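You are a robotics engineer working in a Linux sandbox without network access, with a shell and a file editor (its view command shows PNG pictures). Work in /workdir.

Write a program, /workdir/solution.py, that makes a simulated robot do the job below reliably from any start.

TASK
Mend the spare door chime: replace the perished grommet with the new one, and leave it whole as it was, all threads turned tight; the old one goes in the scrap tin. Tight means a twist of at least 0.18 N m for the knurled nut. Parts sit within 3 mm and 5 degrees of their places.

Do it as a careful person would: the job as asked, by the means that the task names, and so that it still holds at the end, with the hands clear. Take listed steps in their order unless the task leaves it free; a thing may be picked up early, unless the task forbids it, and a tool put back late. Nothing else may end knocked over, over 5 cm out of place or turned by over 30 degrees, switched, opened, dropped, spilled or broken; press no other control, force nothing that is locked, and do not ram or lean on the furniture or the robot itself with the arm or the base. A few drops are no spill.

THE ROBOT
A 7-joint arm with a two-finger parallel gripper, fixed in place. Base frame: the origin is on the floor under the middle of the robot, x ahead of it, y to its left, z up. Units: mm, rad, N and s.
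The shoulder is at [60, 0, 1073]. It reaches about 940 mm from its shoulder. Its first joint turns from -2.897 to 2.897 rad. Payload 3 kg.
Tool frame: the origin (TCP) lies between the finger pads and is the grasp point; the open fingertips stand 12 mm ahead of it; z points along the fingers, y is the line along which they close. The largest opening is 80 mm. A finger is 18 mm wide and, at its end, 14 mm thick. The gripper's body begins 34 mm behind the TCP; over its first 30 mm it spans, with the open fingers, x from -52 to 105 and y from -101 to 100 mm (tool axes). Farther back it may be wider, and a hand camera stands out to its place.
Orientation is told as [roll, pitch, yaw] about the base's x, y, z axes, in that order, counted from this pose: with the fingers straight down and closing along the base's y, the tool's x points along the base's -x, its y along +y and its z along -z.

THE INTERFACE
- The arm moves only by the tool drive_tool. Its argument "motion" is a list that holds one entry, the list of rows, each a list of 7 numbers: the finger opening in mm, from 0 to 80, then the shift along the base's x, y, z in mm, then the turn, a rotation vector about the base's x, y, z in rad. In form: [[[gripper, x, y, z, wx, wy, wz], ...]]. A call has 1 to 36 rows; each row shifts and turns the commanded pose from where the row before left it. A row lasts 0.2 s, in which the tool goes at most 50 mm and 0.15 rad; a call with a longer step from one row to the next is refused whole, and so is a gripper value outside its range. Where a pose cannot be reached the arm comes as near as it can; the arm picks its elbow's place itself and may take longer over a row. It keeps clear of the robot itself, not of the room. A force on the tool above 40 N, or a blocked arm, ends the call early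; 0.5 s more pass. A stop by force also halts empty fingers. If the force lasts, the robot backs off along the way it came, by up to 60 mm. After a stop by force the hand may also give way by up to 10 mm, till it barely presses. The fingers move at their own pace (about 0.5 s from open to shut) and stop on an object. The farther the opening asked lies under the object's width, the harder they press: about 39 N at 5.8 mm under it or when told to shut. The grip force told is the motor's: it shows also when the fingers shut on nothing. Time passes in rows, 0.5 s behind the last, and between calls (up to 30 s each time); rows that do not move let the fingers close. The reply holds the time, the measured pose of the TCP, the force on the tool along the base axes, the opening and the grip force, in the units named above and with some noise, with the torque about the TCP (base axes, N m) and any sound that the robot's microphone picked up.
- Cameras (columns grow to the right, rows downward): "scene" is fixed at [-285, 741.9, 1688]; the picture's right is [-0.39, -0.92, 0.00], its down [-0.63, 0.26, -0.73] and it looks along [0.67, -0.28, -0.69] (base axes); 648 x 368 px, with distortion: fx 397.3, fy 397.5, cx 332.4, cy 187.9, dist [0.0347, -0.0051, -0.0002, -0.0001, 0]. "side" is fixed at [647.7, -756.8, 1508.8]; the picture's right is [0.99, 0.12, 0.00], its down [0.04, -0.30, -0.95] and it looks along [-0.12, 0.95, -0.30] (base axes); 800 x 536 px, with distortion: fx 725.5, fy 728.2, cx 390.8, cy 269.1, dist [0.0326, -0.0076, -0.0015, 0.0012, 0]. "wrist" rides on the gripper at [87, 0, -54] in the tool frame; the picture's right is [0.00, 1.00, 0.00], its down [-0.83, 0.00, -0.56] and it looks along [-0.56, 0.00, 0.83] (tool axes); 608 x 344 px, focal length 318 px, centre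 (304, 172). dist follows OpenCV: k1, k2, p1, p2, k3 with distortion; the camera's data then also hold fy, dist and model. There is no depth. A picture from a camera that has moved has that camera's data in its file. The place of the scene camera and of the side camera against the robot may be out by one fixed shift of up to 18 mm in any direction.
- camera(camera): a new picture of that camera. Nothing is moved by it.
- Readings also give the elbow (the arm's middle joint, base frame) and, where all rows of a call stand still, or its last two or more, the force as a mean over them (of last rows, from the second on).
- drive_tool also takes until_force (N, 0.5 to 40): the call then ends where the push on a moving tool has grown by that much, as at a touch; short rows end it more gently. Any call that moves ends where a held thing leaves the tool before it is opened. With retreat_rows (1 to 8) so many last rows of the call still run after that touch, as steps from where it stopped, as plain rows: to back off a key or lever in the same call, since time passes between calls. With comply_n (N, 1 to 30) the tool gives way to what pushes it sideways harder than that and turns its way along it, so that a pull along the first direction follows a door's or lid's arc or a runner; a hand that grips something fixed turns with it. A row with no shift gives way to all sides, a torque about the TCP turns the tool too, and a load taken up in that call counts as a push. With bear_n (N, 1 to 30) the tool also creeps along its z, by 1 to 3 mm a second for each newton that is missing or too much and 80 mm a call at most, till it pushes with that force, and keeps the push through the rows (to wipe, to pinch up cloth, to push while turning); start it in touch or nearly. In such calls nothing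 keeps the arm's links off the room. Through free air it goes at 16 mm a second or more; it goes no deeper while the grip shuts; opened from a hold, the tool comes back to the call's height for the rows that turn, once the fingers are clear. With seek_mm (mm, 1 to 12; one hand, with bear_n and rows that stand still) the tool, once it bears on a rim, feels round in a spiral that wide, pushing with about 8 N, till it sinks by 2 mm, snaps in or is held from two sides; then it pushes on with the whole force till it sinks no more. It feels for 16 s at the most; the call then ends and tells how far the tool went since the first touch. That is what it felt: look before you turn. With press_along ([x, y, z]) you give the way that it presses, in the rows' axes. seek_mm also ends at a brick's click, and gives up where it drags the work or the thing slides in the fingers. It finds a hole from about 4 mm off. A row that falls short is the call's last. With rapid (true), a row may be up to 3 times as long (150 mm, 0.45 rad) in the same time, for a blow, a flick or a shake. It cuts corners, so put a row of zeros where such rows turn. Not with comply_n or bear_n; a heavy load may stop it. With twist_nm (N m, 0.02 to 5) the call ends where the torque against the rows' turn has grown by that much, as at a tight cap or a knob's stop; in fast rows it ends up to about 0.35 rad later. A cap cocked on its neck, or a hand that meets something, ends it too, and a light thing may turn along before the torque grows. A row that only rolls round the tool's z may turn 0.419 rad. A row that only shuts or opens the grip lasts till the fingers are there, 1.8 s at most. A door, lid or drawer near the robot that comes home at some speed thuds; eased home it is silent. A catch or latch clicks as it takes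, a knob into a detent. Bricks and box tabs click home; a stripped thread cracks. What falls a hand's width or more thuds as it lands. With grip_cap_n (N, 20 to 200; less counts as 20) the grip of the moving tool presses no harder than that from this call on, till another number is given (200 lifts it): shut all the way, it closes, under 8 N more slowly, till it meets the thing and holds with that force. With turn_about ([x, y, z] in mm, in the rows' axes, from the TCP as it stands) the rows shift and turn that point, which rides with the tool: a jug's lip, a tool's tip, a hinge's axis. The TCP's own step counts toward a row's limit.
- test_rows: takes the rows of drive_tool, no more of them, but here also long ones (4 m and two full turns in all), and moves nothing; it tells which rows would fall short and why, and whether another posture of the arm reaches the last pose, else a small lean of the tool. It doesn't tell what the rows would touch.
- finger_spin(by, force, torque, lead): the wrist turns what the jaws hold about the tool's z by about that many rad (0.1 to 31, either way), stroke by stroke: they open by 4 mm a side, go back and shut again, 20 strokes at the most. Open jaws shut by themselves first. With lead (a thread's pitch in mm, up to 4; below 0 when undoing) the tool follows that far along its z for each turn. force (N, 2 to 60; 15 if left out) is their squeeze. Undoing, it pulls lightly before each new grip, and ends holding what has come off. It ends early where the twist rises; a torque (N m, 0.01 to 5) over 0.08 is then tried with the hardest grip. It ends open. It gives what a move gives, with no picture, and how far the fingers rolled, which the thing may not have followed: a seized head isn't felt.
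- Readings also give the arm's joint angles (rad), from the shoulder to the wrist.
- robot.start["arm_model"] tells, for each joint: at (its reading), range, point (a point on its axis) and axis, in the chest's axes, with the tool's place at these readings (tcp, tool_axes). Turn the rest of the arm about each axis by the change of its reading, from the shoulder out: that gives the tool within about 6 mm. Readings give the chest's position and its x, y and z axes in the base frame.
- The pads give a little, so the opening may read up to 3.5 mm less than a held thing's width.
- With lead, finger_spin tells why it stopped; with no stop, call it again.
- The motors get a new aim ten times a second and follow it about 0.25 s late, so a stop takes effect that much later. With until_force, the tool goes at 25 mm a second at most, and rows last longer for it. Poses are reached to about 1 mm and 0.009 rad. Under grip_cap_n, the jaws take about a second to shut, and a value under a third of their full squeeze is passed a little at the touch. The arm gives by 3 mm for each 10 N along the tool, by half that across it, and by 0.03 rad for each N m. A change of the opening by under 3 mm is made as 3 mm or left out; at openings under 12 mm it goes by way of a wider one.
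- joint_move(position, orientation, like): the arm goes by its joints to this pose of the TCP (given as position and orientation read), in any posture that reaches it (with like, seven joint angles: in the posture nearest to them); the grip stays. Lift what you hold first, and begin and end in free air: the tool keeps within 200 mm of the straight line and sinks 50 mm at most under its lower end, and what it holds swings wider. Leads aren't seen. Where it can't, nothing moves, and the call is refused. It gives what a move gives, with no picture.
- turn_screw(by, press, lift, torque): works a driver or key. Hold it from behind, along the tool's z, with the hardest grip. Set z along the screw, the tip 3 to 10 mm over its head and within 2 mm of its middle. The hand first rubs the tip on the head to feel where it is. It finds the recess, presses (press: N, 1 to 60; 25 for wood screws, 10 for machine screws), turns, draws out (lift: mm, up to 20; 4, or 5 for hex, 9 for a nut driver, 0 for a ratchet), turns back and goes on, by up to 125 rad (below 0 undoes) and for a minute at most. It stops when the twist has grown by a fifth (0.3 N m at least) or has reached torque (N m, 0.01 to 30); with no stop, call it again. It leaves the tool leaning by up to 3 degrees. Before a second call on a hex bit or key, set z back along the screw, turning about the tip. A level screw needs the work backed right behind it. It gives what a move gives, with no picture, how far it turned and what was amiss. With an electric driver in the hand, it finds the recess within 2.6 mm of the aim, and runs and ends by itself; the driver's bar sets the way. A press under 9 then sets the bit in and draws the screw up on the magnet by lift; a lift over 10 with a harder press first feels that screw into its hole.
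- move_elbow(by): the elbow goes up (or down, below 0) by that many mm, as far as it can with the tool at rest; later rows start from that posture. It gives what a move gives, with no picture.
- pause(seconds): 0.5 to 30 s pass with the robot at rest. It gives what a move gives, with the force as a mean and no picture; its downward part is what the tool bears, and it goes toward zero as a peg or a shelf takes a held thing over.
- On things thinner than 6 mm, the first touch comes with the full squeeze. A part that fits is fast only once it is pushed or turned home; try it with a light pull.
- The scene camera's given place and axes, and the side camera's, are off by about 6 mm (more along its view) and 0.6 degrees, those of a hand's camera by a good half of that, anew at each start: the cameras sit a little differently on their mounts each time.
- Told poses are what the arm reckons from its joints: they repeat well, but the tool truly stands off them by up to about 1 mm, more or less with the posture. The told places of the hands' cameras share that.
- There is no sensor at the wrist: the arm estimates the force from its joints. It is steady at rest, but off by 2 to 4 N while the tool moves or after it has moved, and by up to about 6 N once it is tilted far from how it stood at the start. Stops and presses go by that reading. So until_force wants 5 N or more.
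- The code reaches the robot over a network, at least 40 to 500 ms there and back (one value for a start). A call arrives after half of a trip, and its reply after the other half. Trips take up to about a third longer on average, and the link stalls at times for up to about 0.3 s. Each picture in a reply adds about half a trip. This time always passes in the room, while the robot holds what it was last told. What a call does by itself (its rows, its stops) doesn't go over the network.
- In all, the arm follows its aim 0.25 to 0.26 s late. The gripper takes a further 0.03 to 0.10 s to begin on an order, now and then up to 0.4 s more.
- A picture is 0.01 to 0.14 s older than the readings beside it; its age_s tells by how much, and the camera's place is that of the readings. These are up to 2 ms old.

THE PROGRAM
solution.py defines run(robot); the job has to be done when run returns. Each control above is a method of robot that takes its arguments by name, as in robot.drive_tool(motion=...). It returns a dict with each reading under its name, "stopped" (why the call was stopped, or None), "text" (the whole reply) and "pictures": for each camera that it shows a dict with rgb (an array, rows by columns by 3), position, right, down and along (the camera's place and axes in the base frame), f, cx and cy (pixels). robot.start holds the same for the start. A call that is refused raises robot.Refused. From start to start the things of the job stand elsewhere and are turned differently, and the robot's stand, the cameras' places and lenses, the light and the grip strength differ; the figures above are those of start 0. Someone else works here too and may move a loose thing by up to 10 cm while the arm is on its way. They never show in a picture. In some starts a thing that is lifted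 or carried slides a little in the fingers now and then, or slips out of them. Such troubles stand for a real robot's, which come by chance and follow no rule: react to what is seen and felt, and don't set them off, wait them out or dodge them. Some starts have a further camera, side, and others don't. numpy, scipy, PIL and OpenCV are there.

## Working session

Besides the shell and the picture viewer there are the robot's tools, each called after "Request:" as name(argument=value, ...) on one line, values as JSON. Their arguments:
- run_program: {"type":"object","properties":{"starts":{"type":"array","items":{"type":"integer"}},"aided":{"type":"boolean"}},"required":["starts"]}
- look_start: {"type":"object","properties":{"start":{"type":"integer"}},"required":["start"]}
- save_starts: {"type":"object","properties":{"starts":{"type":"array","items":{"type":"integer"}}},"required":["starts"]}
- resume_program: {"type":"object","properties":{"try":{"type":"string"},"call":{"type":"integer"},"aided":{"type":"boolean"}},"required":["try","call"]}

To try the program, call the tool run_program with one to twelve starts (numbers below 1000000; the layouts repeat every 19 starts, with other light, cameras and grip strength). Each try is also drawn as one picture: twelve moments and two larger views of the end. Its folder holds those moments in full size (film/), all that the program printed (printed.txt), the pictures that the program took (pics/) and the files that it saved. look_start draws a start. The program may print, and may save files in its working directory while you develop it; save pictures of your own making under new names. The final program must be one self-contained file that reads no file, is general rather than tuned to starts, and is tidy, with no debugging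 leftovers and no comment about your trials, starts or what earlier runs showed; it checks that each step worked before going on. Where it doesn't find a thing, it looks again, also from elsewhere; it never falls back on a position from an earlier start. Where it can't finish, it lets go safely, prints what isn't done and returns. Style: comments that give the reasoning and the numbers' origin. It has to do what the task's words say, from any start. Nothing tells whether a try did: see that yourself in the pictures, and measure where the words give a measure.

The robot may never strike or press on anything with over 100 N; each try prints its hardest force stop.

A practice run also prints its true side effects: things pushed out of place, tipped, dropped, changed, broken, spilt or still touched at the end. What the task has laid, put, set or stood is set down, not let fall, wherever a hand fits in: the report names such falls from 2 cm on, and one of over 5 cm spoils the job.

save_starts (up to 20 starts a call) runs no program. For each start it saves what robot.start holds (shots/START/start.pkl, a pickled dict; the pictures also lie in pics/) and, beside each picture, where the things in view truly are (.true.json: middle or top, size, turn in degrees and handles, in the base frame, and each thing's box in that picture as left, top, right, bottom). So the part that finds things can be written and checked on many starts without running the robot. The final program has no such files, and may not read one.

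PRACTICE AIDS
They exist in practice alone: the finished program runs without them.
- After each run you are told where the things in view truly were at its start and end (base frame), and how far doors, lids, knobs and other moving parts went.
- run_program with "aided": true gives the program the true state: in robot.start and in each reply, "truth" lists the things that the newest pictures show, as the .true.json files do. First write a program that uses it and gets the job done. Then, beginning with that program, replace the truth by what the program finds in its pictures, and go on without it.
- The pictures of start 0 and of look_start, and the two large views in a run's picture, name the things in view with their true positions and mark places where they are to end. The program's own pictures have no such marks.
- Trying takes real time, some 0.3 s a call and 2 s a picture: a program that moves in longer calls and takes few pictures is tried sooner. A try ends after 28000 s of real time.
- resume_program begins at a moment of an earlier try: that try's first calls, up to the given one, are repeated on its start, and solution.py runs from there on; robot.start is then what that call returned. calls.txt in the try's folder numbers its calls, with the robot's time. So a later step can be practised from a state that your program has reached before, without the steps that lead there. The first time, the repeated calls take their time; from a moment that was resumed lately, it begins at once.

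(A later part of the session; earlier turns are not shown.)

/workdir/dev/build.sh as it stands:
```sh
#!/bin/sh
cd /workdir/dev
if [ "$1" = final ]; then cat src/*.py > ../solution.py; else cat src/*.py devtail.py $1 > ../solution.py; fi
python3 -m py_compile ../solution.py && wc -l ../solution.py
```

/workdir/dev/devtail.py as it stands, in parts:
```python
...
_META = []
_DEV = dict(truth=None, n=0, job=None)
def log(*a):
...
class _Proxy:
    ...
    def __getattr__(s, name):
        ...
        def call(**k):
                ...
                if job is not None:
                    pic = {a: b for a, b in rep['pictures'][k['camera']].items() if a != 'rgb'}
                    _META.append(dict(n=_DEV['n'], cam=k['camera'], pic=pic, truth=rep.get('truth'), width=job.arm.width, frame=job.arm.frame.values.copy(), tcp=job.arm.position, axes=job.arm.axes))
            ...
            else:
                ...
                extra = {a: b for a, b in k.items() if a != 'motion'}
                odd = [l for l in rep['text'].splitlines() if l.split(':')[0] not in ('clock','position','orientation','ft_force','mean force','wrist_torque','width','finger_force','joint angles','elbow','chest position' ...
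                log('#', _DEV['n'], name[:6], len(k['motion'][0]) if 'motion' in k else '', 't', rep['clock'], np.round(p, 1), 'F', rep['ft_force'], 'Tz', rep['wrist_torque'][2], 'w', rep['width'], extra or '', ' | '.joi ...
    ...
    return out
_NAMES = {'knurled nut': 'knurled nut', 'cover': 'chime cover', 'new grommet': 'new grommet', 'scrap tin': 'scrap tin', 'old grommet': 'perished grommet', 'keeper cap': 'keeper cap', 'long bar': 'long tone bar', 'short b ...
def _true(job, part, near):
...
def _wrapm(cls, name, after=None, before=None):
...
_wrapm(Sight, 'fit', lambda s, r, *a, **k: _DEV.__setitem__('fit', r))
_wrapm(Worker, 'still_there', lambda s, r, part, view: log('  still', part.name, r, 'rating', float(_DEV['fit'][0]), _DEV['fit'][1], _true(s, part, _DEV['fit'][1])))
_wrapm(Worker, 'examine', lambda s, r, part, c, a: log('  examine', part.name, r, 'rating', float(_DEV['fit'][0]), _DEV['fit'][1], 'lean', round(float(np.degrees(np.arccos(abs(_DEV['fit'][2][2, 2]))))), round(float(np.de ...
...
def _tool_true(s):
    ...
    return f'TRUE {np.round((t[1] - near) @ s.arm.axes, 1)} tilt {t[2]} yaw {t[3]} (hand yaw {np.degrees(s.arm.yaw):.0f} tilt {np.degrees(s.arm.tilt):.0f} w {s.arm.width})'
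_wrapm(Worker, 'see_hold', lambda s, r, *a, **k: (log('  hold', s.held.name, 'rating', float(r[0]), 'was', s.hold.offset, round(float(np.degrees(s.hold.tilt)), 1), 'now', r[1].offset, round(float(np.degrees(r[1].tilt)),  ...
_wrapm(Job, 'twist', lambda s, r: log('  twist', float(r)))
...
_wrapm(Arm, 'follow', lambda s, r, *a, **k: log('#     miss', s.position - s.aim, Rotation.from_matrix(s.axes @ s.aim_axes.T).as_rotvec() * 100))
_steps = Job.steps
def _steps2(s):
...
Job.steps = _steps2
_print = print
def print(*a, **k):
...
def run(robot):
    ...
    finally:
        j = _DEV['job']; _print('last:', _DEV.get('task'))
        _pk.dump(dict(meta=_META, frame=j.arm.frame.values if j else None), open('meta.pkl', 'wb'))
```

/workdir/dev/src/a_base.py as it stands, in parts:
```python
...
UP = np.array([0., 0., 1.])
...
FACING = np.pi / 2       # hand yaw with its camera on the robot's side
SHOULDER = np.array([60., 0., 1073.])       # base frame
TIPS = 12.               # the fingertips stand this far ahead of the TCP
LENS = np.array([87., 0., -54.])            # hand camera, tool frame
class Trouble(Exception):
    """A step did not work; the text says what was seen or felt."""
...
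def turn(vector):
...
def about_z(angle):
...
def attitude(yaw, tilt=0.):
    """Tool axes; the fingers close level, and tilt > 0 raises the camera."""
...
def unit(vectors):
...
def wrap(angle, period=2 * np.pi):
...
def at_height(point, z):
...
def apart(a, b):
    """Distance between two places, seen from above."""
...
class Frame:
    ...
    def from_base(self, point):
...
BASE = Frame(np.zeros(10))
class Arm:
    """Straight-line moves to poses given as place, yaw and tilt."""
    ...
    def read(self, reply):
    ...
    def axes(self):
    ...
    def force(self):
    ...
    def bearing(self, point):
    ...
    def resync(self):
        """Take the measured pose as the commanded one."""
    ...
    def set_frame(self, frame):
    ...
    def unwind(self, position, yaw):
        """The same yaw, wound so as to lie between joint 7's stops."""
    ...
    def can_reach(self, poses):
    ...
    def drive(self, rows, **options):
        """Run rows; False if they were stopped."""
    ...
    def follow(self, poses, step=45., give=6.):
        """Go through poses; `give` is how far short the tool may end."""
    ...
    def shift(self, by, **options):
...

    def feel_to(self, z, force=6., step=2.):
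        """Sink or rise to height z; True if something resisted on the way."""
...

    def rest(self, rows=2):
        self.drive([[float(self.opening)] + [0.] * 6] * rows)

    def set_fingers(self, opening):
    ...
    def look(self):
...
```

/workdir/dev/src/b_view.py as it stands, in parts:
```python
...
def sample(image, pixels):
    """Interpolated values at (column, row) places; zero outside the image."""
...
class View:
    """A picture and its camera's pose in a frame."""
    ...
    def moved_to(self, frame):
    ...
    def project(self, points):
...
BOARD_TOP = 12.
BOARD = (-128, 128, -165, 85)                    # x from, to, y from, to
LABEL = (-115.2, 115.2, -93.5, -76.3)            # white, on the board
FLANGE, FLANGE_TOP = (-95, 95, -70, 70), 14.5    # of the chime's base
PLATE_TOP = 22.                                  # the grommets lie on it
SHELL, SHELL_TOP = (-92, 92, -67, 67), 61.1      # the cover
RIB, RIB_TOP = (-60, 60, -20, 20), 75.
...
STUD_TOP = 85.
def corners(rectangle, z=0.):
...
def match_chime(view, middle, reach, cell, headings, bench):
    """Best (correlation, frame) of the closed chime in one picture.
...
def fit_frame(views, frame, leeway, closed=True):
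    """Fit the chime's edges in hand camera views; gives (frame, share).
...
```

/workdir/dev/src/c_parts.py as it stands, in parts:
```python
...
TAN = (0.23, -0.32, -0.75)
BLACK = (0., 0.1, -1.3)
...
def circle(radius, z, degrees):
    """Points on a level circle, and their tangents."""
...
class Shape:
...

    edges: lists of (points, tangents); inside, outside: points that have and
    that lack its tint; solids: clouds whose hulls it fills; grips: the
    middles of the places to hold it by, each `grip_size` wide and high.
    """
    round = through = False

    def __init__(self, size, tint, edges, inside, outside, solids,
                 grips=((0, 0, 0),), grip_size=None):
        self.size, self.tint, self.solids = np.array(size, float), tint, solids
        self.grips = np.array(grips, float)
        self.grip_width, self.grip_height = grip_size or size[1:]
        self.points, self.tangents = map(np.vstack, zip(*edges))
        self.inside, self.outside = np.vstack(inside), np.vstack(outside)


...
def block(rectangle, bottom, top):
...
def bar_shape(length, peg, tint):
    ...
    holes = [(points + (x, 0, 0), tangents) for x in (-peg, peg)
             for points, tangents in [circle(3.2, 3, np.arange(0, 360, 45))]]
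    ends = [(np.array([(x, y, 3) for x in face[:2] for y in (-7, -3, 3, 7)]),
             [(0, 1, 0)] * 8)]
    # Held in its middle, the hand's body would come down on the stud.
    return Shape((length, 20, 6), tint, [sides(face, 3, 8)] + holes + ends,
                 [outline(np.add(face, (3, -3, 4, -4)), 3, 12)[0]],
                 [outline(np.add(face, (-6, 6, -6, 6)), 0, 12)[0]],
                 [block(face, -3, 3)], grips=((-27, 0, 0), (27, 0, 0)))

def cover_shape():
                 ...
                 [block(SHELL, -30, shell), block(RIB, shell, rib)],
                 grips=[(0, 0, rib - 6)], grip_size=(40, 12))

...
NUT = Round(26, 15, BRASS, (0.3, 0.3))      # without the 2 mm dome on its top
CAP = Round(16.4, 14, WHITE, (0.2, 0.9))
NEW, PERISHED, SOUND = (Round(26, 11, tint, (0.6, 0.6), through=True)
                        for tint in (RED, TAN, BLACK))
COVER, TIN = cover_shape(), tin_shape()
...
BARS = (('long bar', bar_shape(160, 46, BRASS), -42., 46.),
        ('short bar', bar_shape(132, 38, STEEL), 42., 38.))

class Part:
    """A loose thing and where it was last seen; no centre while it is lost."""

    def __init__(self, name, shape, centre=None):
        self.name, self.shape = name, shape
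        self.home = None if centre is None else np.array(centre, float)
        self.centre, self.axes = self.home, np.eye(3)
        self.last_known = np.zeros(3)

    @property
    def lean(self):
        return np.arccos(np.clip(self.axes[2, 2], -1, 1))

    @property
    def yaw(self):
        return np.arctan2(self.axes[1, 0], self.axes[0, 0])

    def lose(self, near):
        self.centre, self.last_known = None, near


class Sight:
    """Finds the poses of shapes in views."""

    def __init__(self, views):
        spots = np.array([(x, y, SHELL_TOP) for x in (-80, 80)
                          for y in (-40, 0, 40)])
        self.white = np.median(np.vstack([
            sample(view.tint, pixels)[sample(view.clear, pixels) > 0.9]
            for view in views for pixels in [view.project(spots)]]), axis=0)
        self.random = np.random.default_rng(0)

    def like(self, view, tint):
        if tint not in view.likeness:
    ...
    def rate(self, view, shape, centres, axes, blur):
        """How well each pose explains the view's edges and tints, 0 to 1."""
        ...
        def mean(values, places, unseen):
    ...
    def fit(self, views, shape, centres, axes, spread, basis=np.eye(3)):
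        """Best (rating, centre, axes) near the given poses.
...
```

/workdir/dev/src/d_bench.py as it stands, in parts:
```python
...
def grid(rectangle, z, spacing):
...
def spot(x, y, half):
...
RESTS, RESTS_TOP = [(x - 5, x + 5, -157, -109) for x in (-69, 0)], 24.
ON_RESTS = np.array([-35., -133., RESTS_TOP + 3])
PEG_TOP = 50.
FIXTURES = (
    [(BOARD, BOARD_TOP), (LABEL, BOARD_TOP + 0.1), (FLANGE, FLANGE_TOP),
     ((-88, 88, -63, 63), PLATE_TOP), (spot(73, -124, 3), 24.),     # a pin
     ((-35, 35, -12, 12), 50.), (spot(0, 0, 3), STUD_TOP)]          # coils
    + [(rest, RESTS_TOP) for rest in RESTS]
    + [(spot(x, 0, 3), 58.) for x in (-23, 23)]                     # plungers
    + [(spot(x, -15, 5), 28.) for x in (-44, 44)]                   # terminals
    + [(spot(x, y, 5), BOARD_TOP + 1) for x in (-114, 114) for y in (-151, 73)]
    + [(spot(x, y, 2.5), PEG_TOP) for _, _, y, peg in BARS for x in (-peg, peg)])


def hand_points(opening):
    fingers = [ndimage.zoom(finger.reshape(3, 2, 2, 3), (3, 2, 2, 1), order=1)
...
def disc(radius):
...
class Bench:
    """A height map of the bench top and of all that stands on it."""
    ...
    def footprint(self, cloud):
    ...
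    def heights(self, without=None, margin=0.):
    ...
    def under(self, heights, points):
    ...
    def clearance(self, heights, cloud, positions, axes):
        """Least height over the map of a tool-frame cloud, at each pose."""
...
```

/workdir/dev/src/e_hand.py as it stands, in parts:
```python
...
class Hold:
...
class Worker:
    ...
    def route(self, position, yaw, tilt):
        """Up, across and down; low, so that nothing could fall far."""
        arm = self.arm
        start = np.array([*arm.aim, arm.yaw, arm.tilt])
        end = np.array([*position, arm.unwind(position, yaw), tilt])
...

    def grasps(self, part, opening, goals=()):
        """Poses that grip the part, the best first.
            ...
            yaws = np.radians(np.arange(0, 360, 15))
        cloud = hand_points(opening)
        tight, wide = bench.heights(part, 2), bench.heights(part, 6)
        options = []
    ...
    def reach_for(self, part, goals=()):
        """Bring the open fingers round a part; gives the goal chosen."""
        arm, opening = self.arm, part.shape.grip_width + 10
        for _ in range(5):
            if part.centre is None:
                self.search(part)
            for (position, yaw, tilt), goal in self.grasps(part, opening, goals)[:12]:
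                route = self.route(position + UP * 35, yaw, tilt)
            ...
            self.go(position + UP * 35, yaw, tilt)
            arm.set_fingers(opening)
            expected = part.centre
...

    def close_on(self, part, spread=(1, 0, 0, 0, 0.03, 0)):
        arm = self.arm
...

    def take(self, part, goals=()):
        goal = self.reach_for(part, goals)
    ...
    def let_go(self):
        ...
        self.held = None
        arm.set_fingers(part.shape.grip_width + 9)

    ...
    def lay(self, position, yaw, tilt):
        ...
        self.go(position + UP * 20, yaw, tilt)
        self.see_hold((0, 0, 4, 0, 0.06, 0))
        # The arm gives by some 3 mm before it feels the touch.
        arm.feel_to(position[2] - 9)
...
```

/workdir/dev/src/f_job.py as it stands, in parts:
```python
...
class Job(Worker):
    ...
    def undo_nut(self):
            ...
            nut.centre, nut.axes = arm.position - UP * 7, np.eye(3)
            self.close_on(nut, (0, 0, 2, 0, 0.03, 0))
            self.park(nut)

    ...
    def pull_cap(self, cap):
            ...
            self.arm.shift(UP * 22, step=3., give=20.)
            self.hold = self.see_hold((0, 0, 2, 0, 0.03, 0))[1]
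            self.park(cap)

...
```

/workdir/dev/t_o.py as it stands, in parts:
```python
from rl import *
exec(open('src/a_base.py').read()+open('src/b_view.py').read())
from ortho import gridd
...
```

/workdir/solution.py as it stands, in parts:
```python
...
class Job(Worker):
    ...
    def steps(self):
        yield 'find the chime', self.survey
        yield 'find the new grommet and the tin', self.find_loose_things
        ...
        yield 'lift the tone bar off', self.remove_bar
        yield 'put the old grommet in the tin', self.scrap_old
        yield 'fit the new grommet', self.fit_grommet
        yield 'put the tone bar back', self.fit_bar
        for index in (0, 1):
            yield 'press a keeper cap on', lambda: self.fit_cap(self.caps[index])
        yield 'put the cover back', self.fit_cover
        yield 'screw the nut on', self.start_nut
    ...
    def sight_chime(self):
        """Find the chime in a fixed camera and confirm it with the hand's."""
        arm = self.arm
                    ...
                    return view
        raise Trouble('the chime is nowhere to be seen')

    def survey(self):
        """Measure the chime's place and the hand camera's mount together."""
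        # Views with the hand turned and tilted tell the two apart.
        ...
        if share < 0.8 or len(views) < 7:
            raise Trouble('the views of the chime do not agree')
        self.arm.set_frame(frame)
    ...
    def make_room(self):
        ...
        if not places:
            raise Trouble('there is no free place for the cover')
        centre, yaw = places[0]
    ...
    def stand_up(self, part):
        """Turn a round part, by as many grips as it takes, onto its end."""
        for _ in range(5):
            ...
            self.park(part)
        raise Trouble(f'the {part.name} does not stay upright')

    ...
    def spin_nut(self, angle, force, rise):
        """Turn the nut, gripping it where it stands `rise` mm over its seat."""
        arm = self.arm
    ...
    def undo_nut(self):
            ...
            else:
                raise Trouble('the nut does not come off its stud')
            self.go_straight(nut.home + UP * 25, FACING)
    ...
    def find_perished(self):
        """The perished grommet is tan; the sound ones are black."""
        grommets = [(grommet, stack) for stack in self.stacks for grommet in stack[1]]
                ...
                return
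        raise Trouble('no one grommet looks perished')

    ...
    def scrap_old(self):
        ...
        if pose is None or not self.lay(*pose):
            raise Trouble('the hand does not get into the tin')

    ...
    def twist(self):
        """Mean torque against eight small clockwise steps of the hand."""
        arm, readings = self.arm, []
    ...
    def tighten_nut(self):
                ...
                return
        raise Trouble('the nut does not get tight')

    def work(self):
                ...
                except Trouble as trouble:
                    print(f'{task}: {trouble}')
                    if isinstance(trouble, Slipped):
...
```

```bash
cd /workdir/dev; python3 - <<'E'
p='src/d_bench.py'; s=open(p).read()
old=s[s.index("FIXTURES = ("):s.index("def hand_points")]
new='''FIXTURES = (
    [(BOARD, BOARD_TOP), (LABEL, BOARD_TOP + 0.1), (FLANGE, FLANGE_TOP),
     ((-88, 88, -63, 63), PLATE_TOP), (spot(73, -124, 3), 24.),     # a pin
     ((-33, 33, -10, 10), 45.), (spot(0, 0, 3), STUD_TOP)]          # coils
    + [(rest, RESTS_TOP) for rest in RESTS]
    + [(spot(x, 0, 3), 52.) for x in (-22, 22)]                     # plungers
    + [(spot(x, 0, 4), 26.) for x in (-50, 50)]                     # terminals
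    + [(spot(x, y, 5), BOARD_TOP + 1) for x in (-114, 114) for y in (-151, 73)]
    + [(spot(x, y, 2.5), PEG_TOP) for _, _, y, peg in BARS for x in (-peg, peg)])


'''
s=s.replace(old,new); open(p,'w').write(s)
p='src/c_parts.py'; s=open(p).read()
s=s.replace('''                 grips=((0, 0, 0),), grip_size=None):''','''                 grips=((0, 0, 0),), grip_size=None, gap=5.):''')
s=s.replace('''        self.grip_width, self.grip_height = grip_size or size[1:]
''','''        self.grip_width, self.grip_height = grip_size or size[1:]
        self.opening = self.grip_width + 2 * gap
''')
s=s.replace('''    # Held in its middle, the hand's body would come down on the stud.
''','''    # Held in its middle, the hand's body would come down on the stud; and
    # opened wider, a finger would come down on a coil.
''')
s=s.replace("grips=((-27, 0, 0), (27, 0, 0)))","grips=((-27, 0, 0), (27, 0, 0)), gap=3.2)")
s=s.replace("middles of the places to hold it by, each `grip_size` wide and high.","middles of the places to hold it by, each `grip_size` wide and high; gap:\n    the room left on each side of them by the open fingers.")
open(p,'w').write(s)
p='src/e_hand.py'; s=open(p).read()
s=s.replace("def grasps(self, part, opening, goals=()):","def grasps(self, part, goals=()):")
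s=s.replace("cloud = hand_points(opening)\n        tight, wide = bench.heights(part, 2), bench.heights(part, 6)","cloud = hand_points(shape.opening)\n        tight, wide = bench.heights(part), bench.heights(part, 4)")
s=s.replace("        arm, opening = self.arm, part.shape.grip_width + 10\n","        arm = self.arm\n")
s=s.replace("self.grasps(part, opening, goals)","self.grasps(part, goals)").replace("arm.set_fingers(opening)","arm.set_fingers(part.shape.opening)")
s=s.replace("part.shape.grip_width + 10","part.shape.opening").replace("part.shape.grip_width + 9","part.shape.opening")
old=s[s.index("    def close_on(self"):s.index("    def take(self")]
new='''    def close_on(self, part):
        arm = self.arm
        arm.set_fingers(0.)
        # Rigid parts read up to 1 mm under their width, rubber up to 4.3.
        if not -5.5 < arm.width - part.shape.grip_width < 1.5:
            width = arm.width
            arm.set_fingers(part.shape.opening)
            part.lose(part.centre)
            raise Trouble(f'the fingers closed to {width} mm on the {part.name}')
        arm.held_width, self.held = arm.width, part
        self.hold = Hold(part.centre, part.axes, arm.position, arm.axes)
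        self.hold.offset[1] = 0.        # the pads centre it

    def see_hold(self, spread=(0, 0, 4, 0, 0.06, 0)):
        """Look whether the held part has slid; if so, correct the hold."""
        arm, shape = self.arm, self.held.shape
        views = [View(arm.look().picture, arm.frame)]
        position, tool = arm.position, arm.axes
        before = position + tool @ self.hold.offset, tool @ self.hold.axes
        still = self.sight.fit(views, shape, *before, (0, 0, 0.3, 0, 0.01, 0), tool)
        moved = self.sight.fit(views, shape, *before, spread, tool)
        slid = moved[0] > still[0] + 0.05
        if slid:
            self.hold = Hold(*moved[1:], position, tool)
        return slid, still, moved

'''
s=s.replace(old,new)
s=s.replace("        self.see_hold((0, 0, 4, 0, 0.06, 0))\n","        self.see_hold()\n")
open(p,'w').write(s)
p='src/f_job.py'; s=open(p).read()
s=s.replace("        self.see_hold((0, 0, 4, 0, 0.06, 0))\n","        self.see_hold()\n")
s=s.replace("            self.hold = self.see_hold((0, 0, 2, 0, 0.03, 0))[1]\n","            self.see_hold()\n")
s=s.replace("            self.close_on(nut, (0, 0, 2, 0, 0.03, 0))\n","            self.close_on(nut)\n            self.see_hold()\n")
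open(p,'w').write(s)
p='devtail.py'; s=open(p).read()
a=s.index("_wrapm(Worker, 'see_hold'"); b=s.index("\n",a)
s=s[:a]+'''def _hf(s, f):
    h = Hold(f[1], f[2], s.arm.position, s.arm.axes); return f'{f[0]:.2f} {np.round(h.offset, 1)} {np.degrees(h.tilt):.1f}'
_wrapm(Worker, 'see_hold', lambda s, r, *a, **k: (log('  hold', s.held.name, 'SLID' if r[0] else '', 'still', _hf(s, r[1]), 'moved', _hf(s, r[2]), _tool_true(s)), _META[-1].update(held=s.held.name, offset=s.hold.offset.copy(), hold_axes=s.hold.axes.copy())))
np.set_printoptions(suppress=True)'''+s[b:]
open(p,'w').write(s)
E
./build.sh
```

```text
1663 ../solution.py
```

Request:
run_program(starts=[1], aided=true)

```text
start 1: the program ran to its end; ended at 992 s after 627 calls; force stops 0; side effects: none; picture: runs/018_start1/film.png
truly, at the start (base frame, mm): new grommet middle [498.0, 360.0, 917.0], turned 159.0 degrees; chime cover middle [511.0, 511.0, 945.0], turned -45.0 degrees; knurled nut middle [511.0, 511.0, 984.0], turned -45.0 degrees; chime scrap top [248.0, 629.0, 904.0], turned -64.0 degrees; scrap tin middle [248.0, 629.0, 914.0], turned -64.0 degrees
truly, at the end (base frame, mm): new grommet middle [498.0, 360.0, 917.0], turned 159.0 degrees; grommet middle [514.0, 449.0, 928.0], turned -45.0 degrees; grommet middle [514.0, 568.0, 928.0], turned -45.0 degrees; grommet middle [568.0, 514.0, 928.0], turned -45.0 degrees; long tone bar middle [481.0, 481.0, 936.0], turned -45.0 degrees; short tone bar middle [541.0, 541.0, 936.0], turned -45.0 degrees; chime cover middle [634.0, 348.0, 930.0], turned -136.0 degrees; keeper cap middle [318.0, 555.0, 907.0], turned -45.0 degrees; keeper cap middle [514.0, 568.0, 946.0], turned -45.0 degrees; keeper cap middle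 [568.0, 514.0, 946.0], turned -45.0 degrees; knurled nut middle [351.0, 588.0, 909.0], turned -68.0 degrees; perished grommet middle [449.0, 514.0, 928.0], turned -42.0 degrees; chime scrap top [248.0, 629.0, 904.0], turned -64.0 degrees; torch middle [585.0, 727.0, 922.0], turned -155.0 degrees; scrap tin middle [248.0, 629.0, 914.0], turned -64.0 degrees; workbench right drawer middle [656.0, 384.0, 731.0], slid to 0.0 (shut 0.0, open 370.0)
truly, parts that move: battery tester spring contact slides from 0 (shut) to 6 (open) mm: -0 at the start, -0 to -0 on the way, -0 at the end; anchors drawer of the organizer slides from 0 (shut) to 110 (open) mm: 0 at the start, 0 to 0 on the way, 0 at the end; faucet drawer of the organizer slides from 0 (shut) to 110 (open) mm: 0 at the start, 0 to 0 on the way, 0 at the end; washers drawer of the organizer slides from 0 (shut) to 110 (open) mm: -0 at the start, -0 to -0 on the way, -0 at the end; spare drawer of the organizer slides from 0 (shut) to 110 (open) mm: 0 at the start, 0 to 0 on the way, 0 at the end; felt drawer of the organizer slides from 0 (shut) to 110 (open) mm: 0 at the start, 0 to 0 on the way, 0 at the end; battery tester button slides from 0 (shut) to 2 (open) mm: -0 at the start, -0 to -0 on the way, -0 at the end; workbench right drawer slides from 0 (shut) to 370 (open) mm: 0 at the start, 0 to 0 on the way, 0 at the end
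lift the cover off: the part left the fingers
lift the tone bar off: the part left the fingers
lift the tone bar off: the fingers did not get round the long bar
lift the tone bar off: the fingers did not get round the long bar
lift the tone bar off: the fingers did not get round the long bar
last: lift the tone bar off
```

```bash
cd /workdir; grep -v '^#' runs/018_start1/log.txt | sed -n '/== clear a place/,$p' | cut -c1-200 | head -70;  grep -B6 -A1 'left the tool' runs/018_start1/log.txt | grep -v miss| cut -c1-220
```

```text
== clear a place for the cover call 74
== undo the nut call 74
  go [  0.    0.  107.5] 90 0
  hold knurled nut  still 0.61 [ 0.  -0.   7.2] -2.5 moved 0.63 [0.  0.  6.5] 0.1 TRUE [-0.4  0.6  4.5] tilt 0 yaw 7 (hand yaw 90 tilt 0 w 25.2)
  go [-168.   -60.    34.5] 60 0
  hold knurled nut  still 0.56 [-0.  -0.   7.5] -4.0 moved 0.56 [-0.  -0.   7.5] -4.0 TRUE [ 0.1 -0.1  5.4] tilt 0 yaw -23 (hand yaw 60 tilt -0 w 25.2)
== lift the cover off call 100
  go [  0.    0.  110.5] 0 0
  still cover True rating 0.71 [-1.05  0.07 45.  ] true-est [-0.1 -0.3 -0.1] tilt 0 yaw 0
  still cover True rating 0.55 [-0.91  0.03 45.  ] true-est [-0.2 -0.2 -0.1] tilt 0 yaw 0
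  go [202.   -27.85  80.39] -90 0
!! lift the cover off: the part left the fingers
  spot cover [(0.73, [-2.0, -8.0, 72.0]), (0.43, [167.0, 205.0, 91.0]), (0.42, [370.0, 197.0, 32.0])]
  examine cover True rating 0.87 [ 1.08  1.14 52.1 ] lean 0 0 true-est [-0.8  0.1 -0.2] tilt 0 yaw 5
  go [  1.09   1.03 117.6 ] 5 0
  still cover True rating 0.71 [ 0.34  1.12 52.1 ] true-est [-0.1  0.1 -0.2] tilt 0 yaw 5
  still cover True rating 0.55 [ 0.03  1.5  52.1 ] true-est [ 0.2 -0.3 -0.2] tilt 0 yaw 5
  go [202.   -28.17  80.69] -90 0
  hold cover  still 0.61 [ 0.1  0.  33.4] -0.1 moved 0.62 [ 0.1  0.  34. ] -0.5 TRUE [-0.6 -0.4 33.7] tilt 0 yaw -91 (hand yaw 270 tilt 0 w 39.8)
== clear the rests call 149
== lay the new grommet flat call 149
== find the perished grommet call 149
== pull a keeper cap off call 158
  go [-46.  -42.   86.8] 90 0
  still keeper cap True rating 0.73 [-46.17 -43.52  46.  ] true-est [-0.9  1.5 -0.1] tilt 0 yaw 0
  still keeper cap True rating 0.64 [-46.39 -44.2   46.  ] true-est [-0.6  2.2 -0.1] tilt 0 yaw 0
  hold keeper cap  still 0.46 [0.9 0.  5.6] 2.0 moved 0.46 [0.9 0.  5.6] 1.9 TRUE [-1.   0.6  5.5] tilt 0 yaw 0 (hand yaw 90 tilt 0 w 16.1)
  go [-168.   -107.07   32.99] 90 0
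  hold keeper cap  still 0.50 [0.9 0.  5.6] 0.3 moved 0.51 [0.9 0.  5.2] 2.8 TRUE [-0.9  0.1  5.2] tilt 0 yaw 0 (hand yaw 90 tilt 0 w 16.3)
== pull a keeper cap off call 178
  go [ 46.  -42.   86.8] 90 0
  still keeper cap True rating 0.71 [ 45.96 -43.31  46.  ] true-est [-1.1  1.4 -0.1] tilt 0 yaw 0
  still keeper cap True rating 0.63 [ 45.84 -44.34  46.  ] true-est [-1.   2.5 -0.1] tilt 0 yaw 0
  hold keeper cap  still 0.47 [ 1.  -0.   5.6] 2.6 moved 0.47 [ 1.  -0.   5.6] 2.6 TRUE [-2.2  0.2  6. ] tilt 0 yaw 0 (hand yaw 90 tilt 0 w 16.1)
  go [-168.    -11.02   33.29] 90 0
  hold keeper cap  still 0.51 [1.  0.  5.9] 0.9 moved 0.51 [ 1.  -0.   5.9] 1.0 TRUE [-1.5  0.7  5.8] tilt 0 yaw 0 (hand yaw 90 tilt 0 w 16.1)
== lift the tone bar off call 199
  go [-27.  -42.   80.5] 0 0
  still long bar True rating 0.56 [ -0.57 -41.79  36.  ] true-est [-0.5  0.6 -0.1] tilt 0 yaw 0
  still long bar False rating 0.45 [ -1.33 -42.33  36.  ] true-est [ 0.3  1.1 -0.1] tilt 0 yaw 0
  spot long bar [(0.61, [3.0, -40.0, 26.0]), (0.61, [3.0, -40.0, 26.0]), (0.53, [-11.0, -40.0, 23.0])]
  examine long bar True rating 0.68 [ -0.27 -41.77  34.23] lean 1 1 true-est [-0.8  0.5  1.7] tilt 0 yaw 0
  go [-27.27 -41.67  78.51] 180 0
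  still long bar True rating 0.56 [ -1.67 -41.59  34.23] true-est [0.6 0.4 1.7] tilt 0 yaw 0
  still long bar True rating 0.52 [ -2.92 -42.01  34.23] true-est [1.8 0.8 1.7] tilt 0 yaw 0
  go [ -60.16 -133.01   56.57] -180 0
!! lift the tone bar off: the part left the fingers
  spot long bar [(0.62, [1.0, -41.0, 26.0]), (0.61, [1.0, -41.0, 24.0]), (0.5, [-12.0, -41.0, 24.0])]
  examine long bar True rating 0.68 [ -0.14 -42.59  34.82] lean 4 4 true-est [-0.9 -0.   1.1] tilt 0 yaw 0
  go [-27.14 -42.73  79.3 ] 0 0
  still long bar True rating 0.57 [  0.07 -42.16  34.82] true-est [-1.1 -0.5  1.1] tilt 0 yaw 0
  still long bar False rating 0.45 [ -0.52 -42.32  34.82] true-est [-0.6 -0.3  1.1] tilt 0 yaw 0
  spot long bar [(0.61, [2.0, -40.0, 27.0]), (0.53, [10.0, -40.0, 24.0]), (0.53, [-11.0, -40.0, 23.0])]
  examine long bar True rating 0.69 [  0.12 -42.45  34.63] lean 4 4 true-est [-1.2 -0.2  1.3] tilt 0 yaw 0
  go [-26.88 -42.68  79.25] 0 0
  still long bar True rating 0.57 [  0.08 -42.42  34.63] true-est [-1.2 -0.2  1.3] tilt 0 yaw 0
  still long bar False rating 0.45 [ -0.35 -42.7   34.63] true-est [-0.7  0.1  1.3] tilt 0 yaw 0
  spot long bar [(0.62, [3.0, -40.0, 26.0]), (0.59, [-4.0, -40.0, 24.0]), (0.53, [-11.0, -40.0, 23.0])]
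  examine long bar True rating 0.68 [ -0.06 -42.66  34.98] lean 5 5 true-est [-1.   0.   0.9] tilt 0 yaw 0
  go [-27.06 -42.92  79.6 ] 1 0
  still long bar True rating 0.56 [  0.21 -42.22  34.98] true-est [-1.3 -0.4  0.9] tilt 0 yaw 0
  still long bar False rating 0.46 [ -0.51 -41.9   34.98] true-est [-0.6 -0.7  0.9] tilt 0 yaw 0
  spot long bar [(0.6, [3.0, -40.0, 26.0]), (0.6, [-4.0, -40.0, 24.0]), (0.47, [21.0, -41.0, 27.0])]
  examine long bar True rating 0.7 [ -0.1  -42.54  34.85] lean 4 4 true-est [-1.  -0.1  1. ] tilt 0 yaw 0
  go [-27.09 -42.76  79.41] 0 0
  still long bar True rating 0.56 [  0.22 -42.13  34.85] true-est [-1.3 -0.5  1. ] tilt 0 yaw 0
  still long bar False rating 0.46 [ -0.77 -42.56  34.85] true-est [-0.3 -0.1  1. ] tilt 0 yaw 0
  spot long bar [(0.61, [3.0, -40.0, 26.0]), (0.6, [-2.0, -41.0, 25.0]), (0.6, [-2.0, -41.0, 26.0])]
  examine long bar True rating 0.69 [  0.18 -42.52  34.96] lean 4 4 true-est [-1.2 -0.1  0.9] tilt 0 yaw 0
  go [-26.82 -42.75  79.52] 0 0
# 110 camera wrist
  still cover True rating 0.55 [-0.91  0.03 45.  ] true-est [-0.2 -0.2 -0.1] tilt 0 yaw 0
# 111 drive_ 2 t 315.6 [-1.1 -0.4 75.4] F [-0.4, -0.3, 2.2] Tz 0.0 w 39.8  
# 112 drive_ 5 t 317.4 [ -1.7  -0.4 115.8] F [0.6, -0.1, -1.5] Tz 0.04 w 39.8  
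  go [202.   -27.85  80.39] -90 0
# 113 drive_ 2 t 318.8 [ -1.6   0.4 155.1] F [-0.7, -1.0, 0.8] Tz 0.08 w 0.0  stopped in row 2: the held thing left the tool; the commanded pose is now the measured one
!! lift the cover off: the part left the fingers
--
# 235 camera wrist
  still long bar True rating 0.52 [ -2.92 -42.01  34.23] true-est [1.8 0.8 1.7] tilt 0 yaw 0
# 236 drive_ 2 t 492.9 [-28.2 -41.8  43.6] F [-0.4, -0.2, 1.7] Tz 0.22 w 19.2  
# 237 drive_ 5 t 494.7 [-28.9 -40.8  63.5] F [-1.4, -1.2, -0.2] Tz 0.02 w 19.2  
  go [ -60.16 -133.01   56.57] -180 0
# 238 drive_ 1 t 496.0 [-29.1 -41.1  72.9] F [0.3, -2.2, 1.3] Tz 0.06 w 0.0  stopped in row 1: the held thing left the tool; the commanded pose is now the measured one
!! lift the tone bar off: the part left the fingers
```

```bash
cd /workdir/dev; python3 - <<'E'
p='src/a_base.py'; s=open(p).read()
old=s[s.index("    def feel_to(self"):s.index("    def rest(self")]
new='''    def feel_to(self, z, force=6., step=2., aside=(0., 0.)):
        """Sink or rise to height z; True if something resisted on the way."""
        goal = at_height(self.aim[:2] + aside, z)
        rows = self.rows([(goal, self.yaw, self.tilt)], step, self.ROW_TURN)
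        arrived = self.drive(rows, until_force=force)
        self.aim = goal if arrived else at_height(goal, self.position[2])
        self.aim_axes = attitude(self.yaw, self.tilt)
        return not arrived

'''
s=s.replace(old,new); open(p,'w').write(s)

p='src/c_parts.py'; s=open(p).read()
s=s.replace("circle(3.2, 3, np.arange(0, 360, 45))","circle(3.2, 3, np.arange(0, 360, 20))")
s=s.replace('''    edges: lists of (points, tangents); inside, outside: points that have and
    that lack its tint; solids: clouds whose hulls it fills; grips: the
    middles of the places to hold it by, each `grip_size` wide and high; gap:
    the room left on each side of them by the open fingers.
''','''    edges: lists of (points, tangents); inside, outside: points that have and
    that lack its tint; solids: clouds whose hulls it fills; grip: the middle
    of the place to hold it by (with the camera on its +x side), `grip_size`
    wide and high; gap: the room that the open fingers leave on each side.
''')
s=s.replace("grips=((0, 0, 0),), grip_size=None, gap=5.):","grip=(0, 0, 0), grip_size=None, gap=5.):")
s=s.replace("self.grips = np.array(grips, float)","self.grip = np.array(grip, float)")
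s=s.replace("[block(face, -3, 3)], grips=((-27, 0, 0), (27, 0, 0)), gap=3.2)","[block(face, -3, 3)], grip=(-26, 0, 0), gap=3.2)")
s=s.replace("grips=[(0, 0, rib - 6)]","grip=(0, 0, rib - 6)")
old=s[s.index("class Part:"):s.index("class Sight:")]
new='''class Part:
    """A loose thing and where it was last seen; no centre while it is lost."""

    def __init__(self, name, shape, home=None):
        self.name, self.shape = name, shape
        self.home = None if home is None else np.array(home, float)
        self.centre, self.axes = self.home, np.eye(3)
        self.last_known = np.zeros(3)
        # Where it seemed to be, from above and from between the fingers, while
        # it was at home. Going by these cancels the camera's small errors.
        self.home_seen = None

    @property
    def lean(self):
        return np.arccos(np.clip(self.axes[2, 2], -1, 1))

    @property
    def yaw(self):
        return np.arctan2(self.axes[1, 0], self.axes[0, 0])

    def is_home(self, high=2.5):
        """On its peg or stud, and not more than `high` mm above its seat."""
        return (self.centre is not None and self.home is not None
                and apart(self.centre, self.home) < 3.5 and self.lean < 0.2
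                and -3 < self.centre[2] - self.home[2] < high
                and (self.shape.round or abs(self.yaw) < 0.05))

    def lose(self, near=None):
        self.last_known = self.centre if near is None else near
        self.centre = None


'''
s=s.replace(old,new); open(p,'w').write(s)
E
cat > src/e_hand.py <<'E'


# ------------------------------------------------- looking, taking, laying down

class Hold:
    """How a part sits in the fingers, which centre it and square it up."""

    def __init__(self, centre, axes, position, tool):
        self.offset = (centre - position) @ tool * (1, 0, 1)    # tool frame
        along, _, up = axes.T @ tool
        # The tilt of the hand at which the part is upright.
        self.tilt = np.arctan2(up[0], -up[2])
        # The hand's yaw less the part's.
        self.yaw = np.pi * (along @ attitude(0., self.tilt)[0] < 0)
        self.axes = attitude(self.yaw, self.tilt).T

    def pose(self, centre, yaw, tilt):
        """The tool pose that brings the part's middle to `centre`."""
        return centre - attitude(yaw, tilt) @ self.offset, yaw, tilt

    def level_pose(self, centre, yaw):
        """The same for a part that is to lie level at a yaw of its own."""
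        return self.pose(centre, yaw + self.yaw, self.tilt)


class Worker:
    """Finds, takes and lays down parts, keeping the hand clear of the rest."""

    TILTS = (-0.3, 0.8)     # beyond them the camera or the body meets the bench
    UPRIGHT = 0.3           # a round part that leans less falls onto its end
    FOUND = 0.48            # rating from which a part counts as seen
    HOVER = 35.             # a part is looked at from this far above its grip
    # Where to look to see the whole working area: (x, y, z), yaw, tilt, range.
    ROUND = (((-230, -90, 0), 90, 0.2, 360), ((-170, -60, 20), 20, 0., 300),
             ((0, -90, 20), 90, 0.3, 330), ((230, -90, 0), 90, 0.2, 360),
             ((160, -60, 20), 170, 0.2, 320), ((0, 40, 20), 170, 0.5, 320))

    def __init__(self, robot):
        self.robot, self.arm = robot, Arm(robot)
        self.bench = self.sight = self.held = self.hold = None
        self.kept_free = {}

    # -- moving

    def load(self):
        """The hand and what it holds, as points in the tool frame."""
        clouds = [hand_points(self.arm.width)]
        if self.held:
            x, y, z = self.held.shape.size / 2
            for level in (-z, z):
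                face = grid((-x, x, -y, y), level, 5.)
                clouds.append(self.hold.offset + face @ self.hold.axes.T)
        return np.vstack(clouds)

    def route(self, position, yaw, tilt):
        """Up, across and down; low, so that nothing could fall far."""
        arm = self.arm
        start = np.array([*arm.aim, arm.yaw, arm.tilt])
        end = np.array([*position, arm.unwind(position, yaw), tilt])
        legs = int(max(apart(start, end) / 40, abs(end[3] - start[3]) / 0.4)) + 1
        way = np.linspace(start, end, 10 * legs + 1)
        if self.bench:
            short = 10 - self.bench.clearance(
                self.bench.heights(self.held, 6), self.load(), way[:, :3],
                np.array([attitude(*angles) for angles in way[:, 3:]]))
            # Both ends of a leg lie as high as its highest obstacle asks.
            way[:, 2] = np.maximum(way[:, 2], ndimage.maximum_filter1d(
                way[:, 2] + short, 21))
        return [(pose[:3], *pose[3:]) for pose in (*way[::10], end)]

    def travel(self, route):
        """Follow a route; its corners are stops, so that none is cut."""
        for poses in (route[:1], route[1:-1], route[-1:]):
            position, yaw, tilt = poses[-1]
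            if max(*abs(position - self.arm.aim), 100 * abs(yaw - self.arm.yaw),
                   100 * abs(tilt - self.arm.tilt)) > 0.2:
                self.arm.follow(poses, step=20. if self.held else 45.)

    def go(self, position, yaw, tilt):
        self.travel(self.route(position, yaw, tilt))

    def within_reach(self, position, yaw, tilt):
        """A quick test; the arm's own one has the last word."""
        # The wrist lies 207 mm up the tool and 88 mm out from the last joint;
        # it was found to get no farther than about 715 mm from the shoulder.
        arm = self.arm
        out = position - arm.frame.from_base(SHOULDER)
        up = -attitude(yaw, tilt)[:, 2]
        wrist = out + 207 * up - 88 * unit(out - up * (out @ up))
        middle = arm.bearing(position) + arm.YAW_MIDDLE
        return np.linalg.norm(wrist) < 715 and abs(wrap(yaw - middle)) < 2.72

    def can_visit(self, *poses):
        """Whether the arm can come down to each of these poses in turn."""
        route = []
        for position, yaw, tilt in poses:
            route += [(position + UP * z, self.arm.unwind(position, yaw), tilt)
                      for z in (self.HOVER, 0)]
        return self.arm.can_reach(route)

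    # -- looking

    def look_at(self, target, yaw, tilt, distance):
        """A view of the target, from as near the wished side as is in reach."""
        sight = unit(np.array([-0.45, 0., 0.89]))   # passes above the fingers
        for swing, lower in ((0, 0), (0, 0.3), (0.3, 0.3), (0.6, 0.5)):
            angles = (yaw + swing * wrap(self.arm.bearing(target) - yaw),
                      max(tilt - lower, -0.3))
            position = target - attitude(*angles) @ (LENS + sight * distance)
            if self.bench and self.bench.clearance(
                    self.bench.heights(self.held, 4), self.load(),
                    position[None], attitude(*angles)[None]) < 8:
                continue
            route = self.route(position, *angles)
            if self.arm.can_reach(route):
                self.travel(route)
                return [self.arm.look()]
        return []

    def look_round(self, stations):
        for target, yaw, tilt, distance in stations:
            yield from self.look_at(np.array(target, float), np.radians(yaw),
                                    tilt, distance)

    def spot_in(self, view, part):
        """The likeliest places of a lost part in one view, best first."""
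        bench, shape = self.bench, part.shape
        stride = 2 if shape.round else 3
        floor = bench.heights(part, 4)[::stride, ::stride]
        usable = bench.known[::stride, ::stride]
        feet = np.dstack([bench.places[::stride, ::stride], floor])[usable]
        for other in bench.parts:       # the caps all look the same
            if other.shape is shape and other is not part \
                    and other.centre is not None:
                feet = feet[np.linalg.norm((feet - other.centre)[:, :2], axis=1)
                            > shape.size[0] * 0.7]
        if shape.round:     # on end, or on its side in four directions
            stances = [(np.eye(3), shape.size[2] / 2)] + [
                (about_z(yaw) @ turn([0, np.pi / 2, 0]), shape.size[0] / 2)
                for yaw in np.arange(4) * np.pi / 4]
        else:
            stances = [(about_z(yaw), shape.size[2] / 2)
                       for yaw in np.arange(24) * np.pi / 24]
        seeds = []
        like = view.clear * self.sight.like(view, shape.tint)
        for axes, rise in stances:
            centres = feet + UP * rise
            probes = shape.inside[::len(shape.inside) // 4] @ axes.T
            centres = centres[sample(like, view.project(
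                centres[:, None] + probes)).mean(1) > 0.25]
            if len(centres):
                rating = self.sight.rate(view, shape, centres, np.tile(
                    axes, (len(centres), 1, 1)), 2.5)
                seeds += [(rating[i], centres[i], axes)
                          for i in np.argsort(-rating)[:40]]
        spread = ((2, 2, 0.5, 0.15, 0.15, 0) if shape.round
                  else (3, 3, 0.5, 0, 0, 0.05))
        found = []
        for _, centre, axes in sorted(seeds, key=lambda seed: -seed[0]):
            if len(found) < 5 and all(apart(centre, fit[1]) > shape.size[1]
                                      for fit in found):
                found.append(self.sight.fit([view], shape, centre, axes, spread))
        return sorted(found, key=lambda fit: -fit[0])

    def examine(self, part, centre, axes):
        """Look closely from three sides; True if the part is there."""
        shape, heights = part.shape, self.bench.heights(part)
        distance = 150 + shape.size[0] * 0.7
        views = []
        for yaws in ((90, 60, 120), (170, 200, 140), (10, -15, 40)):
            for yaw, tilt in [(y, t) for t in (0., 0.35) for y in np.radians(yaws)]:
                lens = centre - attitude(yaw, tilt) @ (-0.45, 0, 0.89) * distance
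                if self.bench.in_sight(heights, lens, centre):
                    views += self.look_at(centre, yaw, tilt, distance)
                    break
        if len(views) < 2:
            views += self.look_at(centre, FACING, 0.5, distance)
        if not views:
            return False
        if shape.round:
            seeds = np.vstack([[axes], Rotation.random(299, 0).as_matrix()])
            spread = 3, 3, 3, 0.2, 0.2, 0
        else:
            seeds, spread = axes[None], (4, 4, 4, 0.08, 0.08, 0.08)
        _, centre, axes = self.sight.fit(
            views, shape, np.tile(centre, (len(seeds), 1)), seeds, spread)
        rating, centre, axes = self.sight.fit(views, shape, centre, axes,
                                              np.multiply(spread, 0.4))
        if rating < self.FOUND:
            return False
        if shape.round:
            axes = self.right_way_up(views, shape, centre, axes)
        elif abs(wrap(np.arctan2(axes[1, 0], axes[0, 0]) - part.yaw)) > np.pi / 2:
            axes = axes @ about_z(np.pi)
        part.centre, part.axes = centre, axes
        floor = float(self.bench.under(heights, centre))
        if part.lean < 0.2 and abs(centre[2] - shape.size[2] / 2 - floor) < 2.5:
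            # It lies flat: that is known better than it can be seen.
            part.centre = at_height(centre, floor + shape.size[2] / 2)
            part.axes = about_z(part.yaw)
        return True

    def right_way_up(self, views, shape, centre, axes):
        """A round part's axes, with z pointing away from its blind hole."""
        flipped = axes * (1, -1, -1)
        if shape.through:
            return axes if axes[2, 2] > 0 else flipped
        votes = 0.
        for view in views:
            facing = unit(view.position - centre) @ axes[:, 2]
            middle, ring = (np.median(sample(view.tint, view.project(
                centre + circle(radius, np.sign(facing) * shape.size[2] / 2,
                                np.arange(0, 360, 30))[0] @ axes.T))[:, 2])
                for radius in (1., 0.33 * shape.size[0]))
            # A hole is darker than the face round it by over a third.
            hole = ring - middle > 0.35
            votes += facing * abs(facing) * (-2 if hole else 1)
        return axes if votes > 0 else flipped

    def search(self, part, views=()):
        """Find a lost part: near where it was, then all over the bench."""
        near = at_height(part.last_known, min(part.last_known[2], 40))
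        stations = [(near, yaw, 0.3, 260) for yaw in (90, 170, 10)]
        tried = []
        for source in (views, self.look_round(stations + list(self.ROUND) * 2)):
            for view in source:
                for rating, centre, axes in self.spot_in(view, part)[:2]:
                    if rating > self.FOUND and all(
                            apart(centre, place) > 8 for place in tried):
                        tried.append(centre)
                        if self.examine(part, centre, axes):
                            return
        raise Trouble(f'the {part.name} is nowhere to be seen')

    def still_there(self, part, view, least=FOUND):
        """Look for a part at about its place, and correct that by the view."""
        spread = 2, 2, 0, 0, 0, 0 if part.shape.round else 0.02
        rating, centre, axes = self.sight.fit([view], part.shape, part.centre,
                                              part.axes, spread)
        if rating > least:
            part.centre, part.axes = centre, axes
        return rating > least

    def expect(self, part, view):
        """The same, where the part has to count as lost if it is not seen."""
        if not self.still_there(part, view):
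            part.lose()
            raise Trouble(f'the {part.name} is not where it should be')

    # -- taking

    def grasps(self, part, goals=()):
        """Poses that grip the part, the best first.

        `goals` are (middle, yaw) pairs, one of which has to be reachable with
        the grip; the first that is comes with the pose.
        """
        shape, bench, up = part.shape, self.bench, part.axes[:, 2]
        tilts = np.arange(self.TILTS[0], self.TILTS[1] + 0.01, 0.1)
        liked = FACING
        if not shape.round:
            # Taken the same way each time, it goes back most exactly.
            liked = part.yaw + np.pi
            yaws = liked, part.yaw
        elif self.UPRIGHT < part.lean < np.pi - self.UPRIGHT:
            yaws = np.arctan2(up[1], up[0]) + np.array([0, np.pi])
        else:
            yaws = np.radians(np.arange(0, 360, 15))
        cloud = hand_points(shape.opening)
        tight, wide = bench.heights(part), bench.heights(part, 4)
        options = []
        for yaw in yaws:
            side = -np.sign(np.cos(yaw - part.yaw))
            grip = part.centre + part.axes @ (shape.grip * (side, 1, 1))
            tools = np.array([attitude(yaw, tilt) for tilt in tilts])
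            # The tips reach down to the part's underside, or nearly.
            places = grip - tools[:, :, 2] * (TIPS - shape.grip_height / 2)
            lifts = np.maximum(
                0.8 - bench.clearance(tight, cloud, places, tools), 0.5)
            places = places + np.outer(lifts, UP)
            crowded = bench.clearance(wide, cloud, places, tools) < 0
            for tilt, tool, place, lift, near in zip(
                    tilts, tools, places, lifts, crowded):
                x, _, z = (grip - place) @ tool
                if (abs(x) > 5 or z > TIPS - 1
                        or not self.within_reach(place, yaw, tilt)):
                    continue
                hold = Hold(part.centre, part.axes, place, tool)
                goal = next((goal for goal in goals if self.has_room(
                    cloud, tight, hold.level_pose(*goal))), None)
                if goals and goal is None:
                    continue
                # Lean that laying it down could not take out costs most.
                left = abs(hold.tilt - np.clip(hold.tilt, *self.TILTS))
                cost = (4 * max(left - 0.2, 0) + abs(hold.tilt)
                        + 0.5 * abs(tilt) + 0.05 * lift + 0.3 * near
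                        + 0.1 * abs(wrap(yaw - liked)))
                options.append((cost, (place, yaw, tilt), hold, goal))
        return [option[1:] for option in sorted(options, key=lambda o: o[0])]

    def has_room(self, cloud, heights, pose):
        position, yaw, tilt = pose
        return self.within_reach(*pose) and self.bench.clearance(
            heights, cloud, position[None], attitude(yaw, tilt)[None]) > -0.5

    def reach_for(self, part, goals=()):
        """Bring the open fingers round a part; gives the goal chosen."""
        arm, at_home = self.arm, part.is_home()
        for _ in range(3):
            for pose, hold, goal in self.grasps(part, goals)[:12]:
                if self.can_visit(pose, *([hold.level_pose(*goal)] if goal else [])):
                    break
            else:
                part.lose()
                raise Trouble(f'the hand cannot get at the {part.name}')
            position, yaw, tilt = pose
            self.go(position + UP * self.HOVER, yaw, tilt)
            arm.set_fingers(part.shape.opening)
            expected = part.centre
            self.expect(part, arm.look())
            if apart(part.centre, expected) < 3:
                break
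        from_above = part.centre
        position = position + part.centre - expected
        arm.shift(position + UP * 15 - arm.aim)
        if arm.feel_to(position[2], step=4.):
            if arm.position[2] > position[2] + 2.5:
                part.lose()
                raise Trouble(f'a finger met something beside the {part.name}')
            arm.shift(UP * 0.5)
        # Much of it is hidden now; if it has gone, the grip will tell.
        self.still_there(part, arm.look(), 0.42)
        if at_home and part.home_seen is None:
            part.home_seen = from_above, part.centre, pose
        return goal

    def close_on(self, part):
        arm = self.arm
        arm.set_fingers(0.)
        # Rigid parts read up to 1 mm under their width, rubber up to 4.3.
        if not -5.5 < arm.width - part.shape.grip_width < 1.5:
            width = arm.width
            arm.set_fingers(part.shape.opening)
            part.lose()
            raise Trouble(f'the fingers closed to {width} mm on the {part.name}')
        arm.held_width, self.held = arm.width, part
        self.hold = Hold(part.centre, part.axes, arm.position, arm.axes)

    def see_hold(self):
        """Look whether the held part has slid; if so, correct the hold."""
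        arm, shape = self.arm, self.held.shape
        views = [View(arm.look().picture, arm.frame)]
        position, tool = arm.position, arm.axes
        before = position + tool @ self.hold.offset, tool @ self.hold.axes
        still, moved = (
            self.sight.fit(views, shape, *before, spread, tool) for spread in (
                (0, 0, 0.3, 0, 0.01, 0), (0 if shape.round else 1.5, 0, 4, 0, 0.06, 0)))
        slid = moved[0] > still[0] + 0.05
        if slid:
            self.hold = Hold(*moved[1:], position, tool)
        return slid, still, moved

    def take(self, part, goals=()):
        """Grip a part and ease it off whatever it sits on."""
        goal = self.reach_for(part, goals)
        self.close_on(part)
        # A cap takes up to 25 N, for which the arm gives by some 12 mm.
        self.arm.shift(UP * 20, step=3., give=20.)
        return goal

    # -- laying down

    def let_go(self, centre):
        """Open the fingers round a part that should now be at `centre`."""
        part, arm = self.held, self.arm
        part.centre = at_height(arm.position + arm.axes @ self.hold.offset, centre[2])
        part.axes = arm.axes @ self.hold.axes
        part.axes, self.held = about_z(part.yaw), None
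        arm.set_fingers(part.shape.opening)

    def free_places(self, part):
        """Places on bare wood for a small part, the best first."""
        bench = self.bench
        heights = bench.heights(part)
        room = bench.room(heights, self.kept_free.values())[::4, ::4]
        places = np.dstack([bench.places, heights])[::4, ::4]
        out, way = (np.linalg.norm((places - point)[..., :2], axis=2) for point in (
            self.arm.frame.from_base(SHOULDER), self.arm.aim - (0, 50, 0)))
        cost = way + 8 * np.maximum(34 - room, 0) + 3 * np.maximum(out - 700, 0)
        usable = room > part.shape.size[0] / 2 + 7
        return places[usable][np.argsort(cost[usable])]

    def round_pose(self, centre):
        """A tool pose that stands the held round part at `centre`, or None."""
        shape, hold = self.held.shape, self.hold
        cloud = hand_points(shape.opening)
        tilt = np.clip(hold.tilt, *self.TILTS)
        lean = abs(hold.tilt - tilt)
        radius, _, half = shape.size / 2
        centre = centre + UP * (radius * np.sin(lean) + half * abs(np.cos(lean)) - half)
        # If the fingertips land first, the part drops the last bit.
        heights = self.bench.heights(self.held, 4) - 4 - 6 * np.sin(lean)
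        for swing in sorted(np.radians(np.arange(-165, 181, 15)), key=abs):
            pose = hold.pose(centre, FACING + swing, tilt)
            if self.has_room(cloud, heights, pose) and self.can_visit(pose):
                return pose
        return None

    def lay(self, centre, pose):
        """Set the held part down by touch; False if something is in the way."""
        arm, part, hold = self.arm, self.held, self.hold
        position, yaw, tilt = pose
        self.go(position + UP * 18, yaw, tilt)
        self.see_hold()
        # The arm gives by some 3 mm before it feels the touch.
        arm.feel_to(position[2] - 9)
        # A part that has slid in the fingers lands early, by up to its height.
        if arm.position[2] > position[2] + 12:
            return False
        self.let_go(centre)
        arm.shift(UP * self.HOVER, step=10.)
        if abs(hold.tilt - tilt) > 0.1 or not self.still_there(part, arm.look()):
            part.lose()
        return True

    def park(self):
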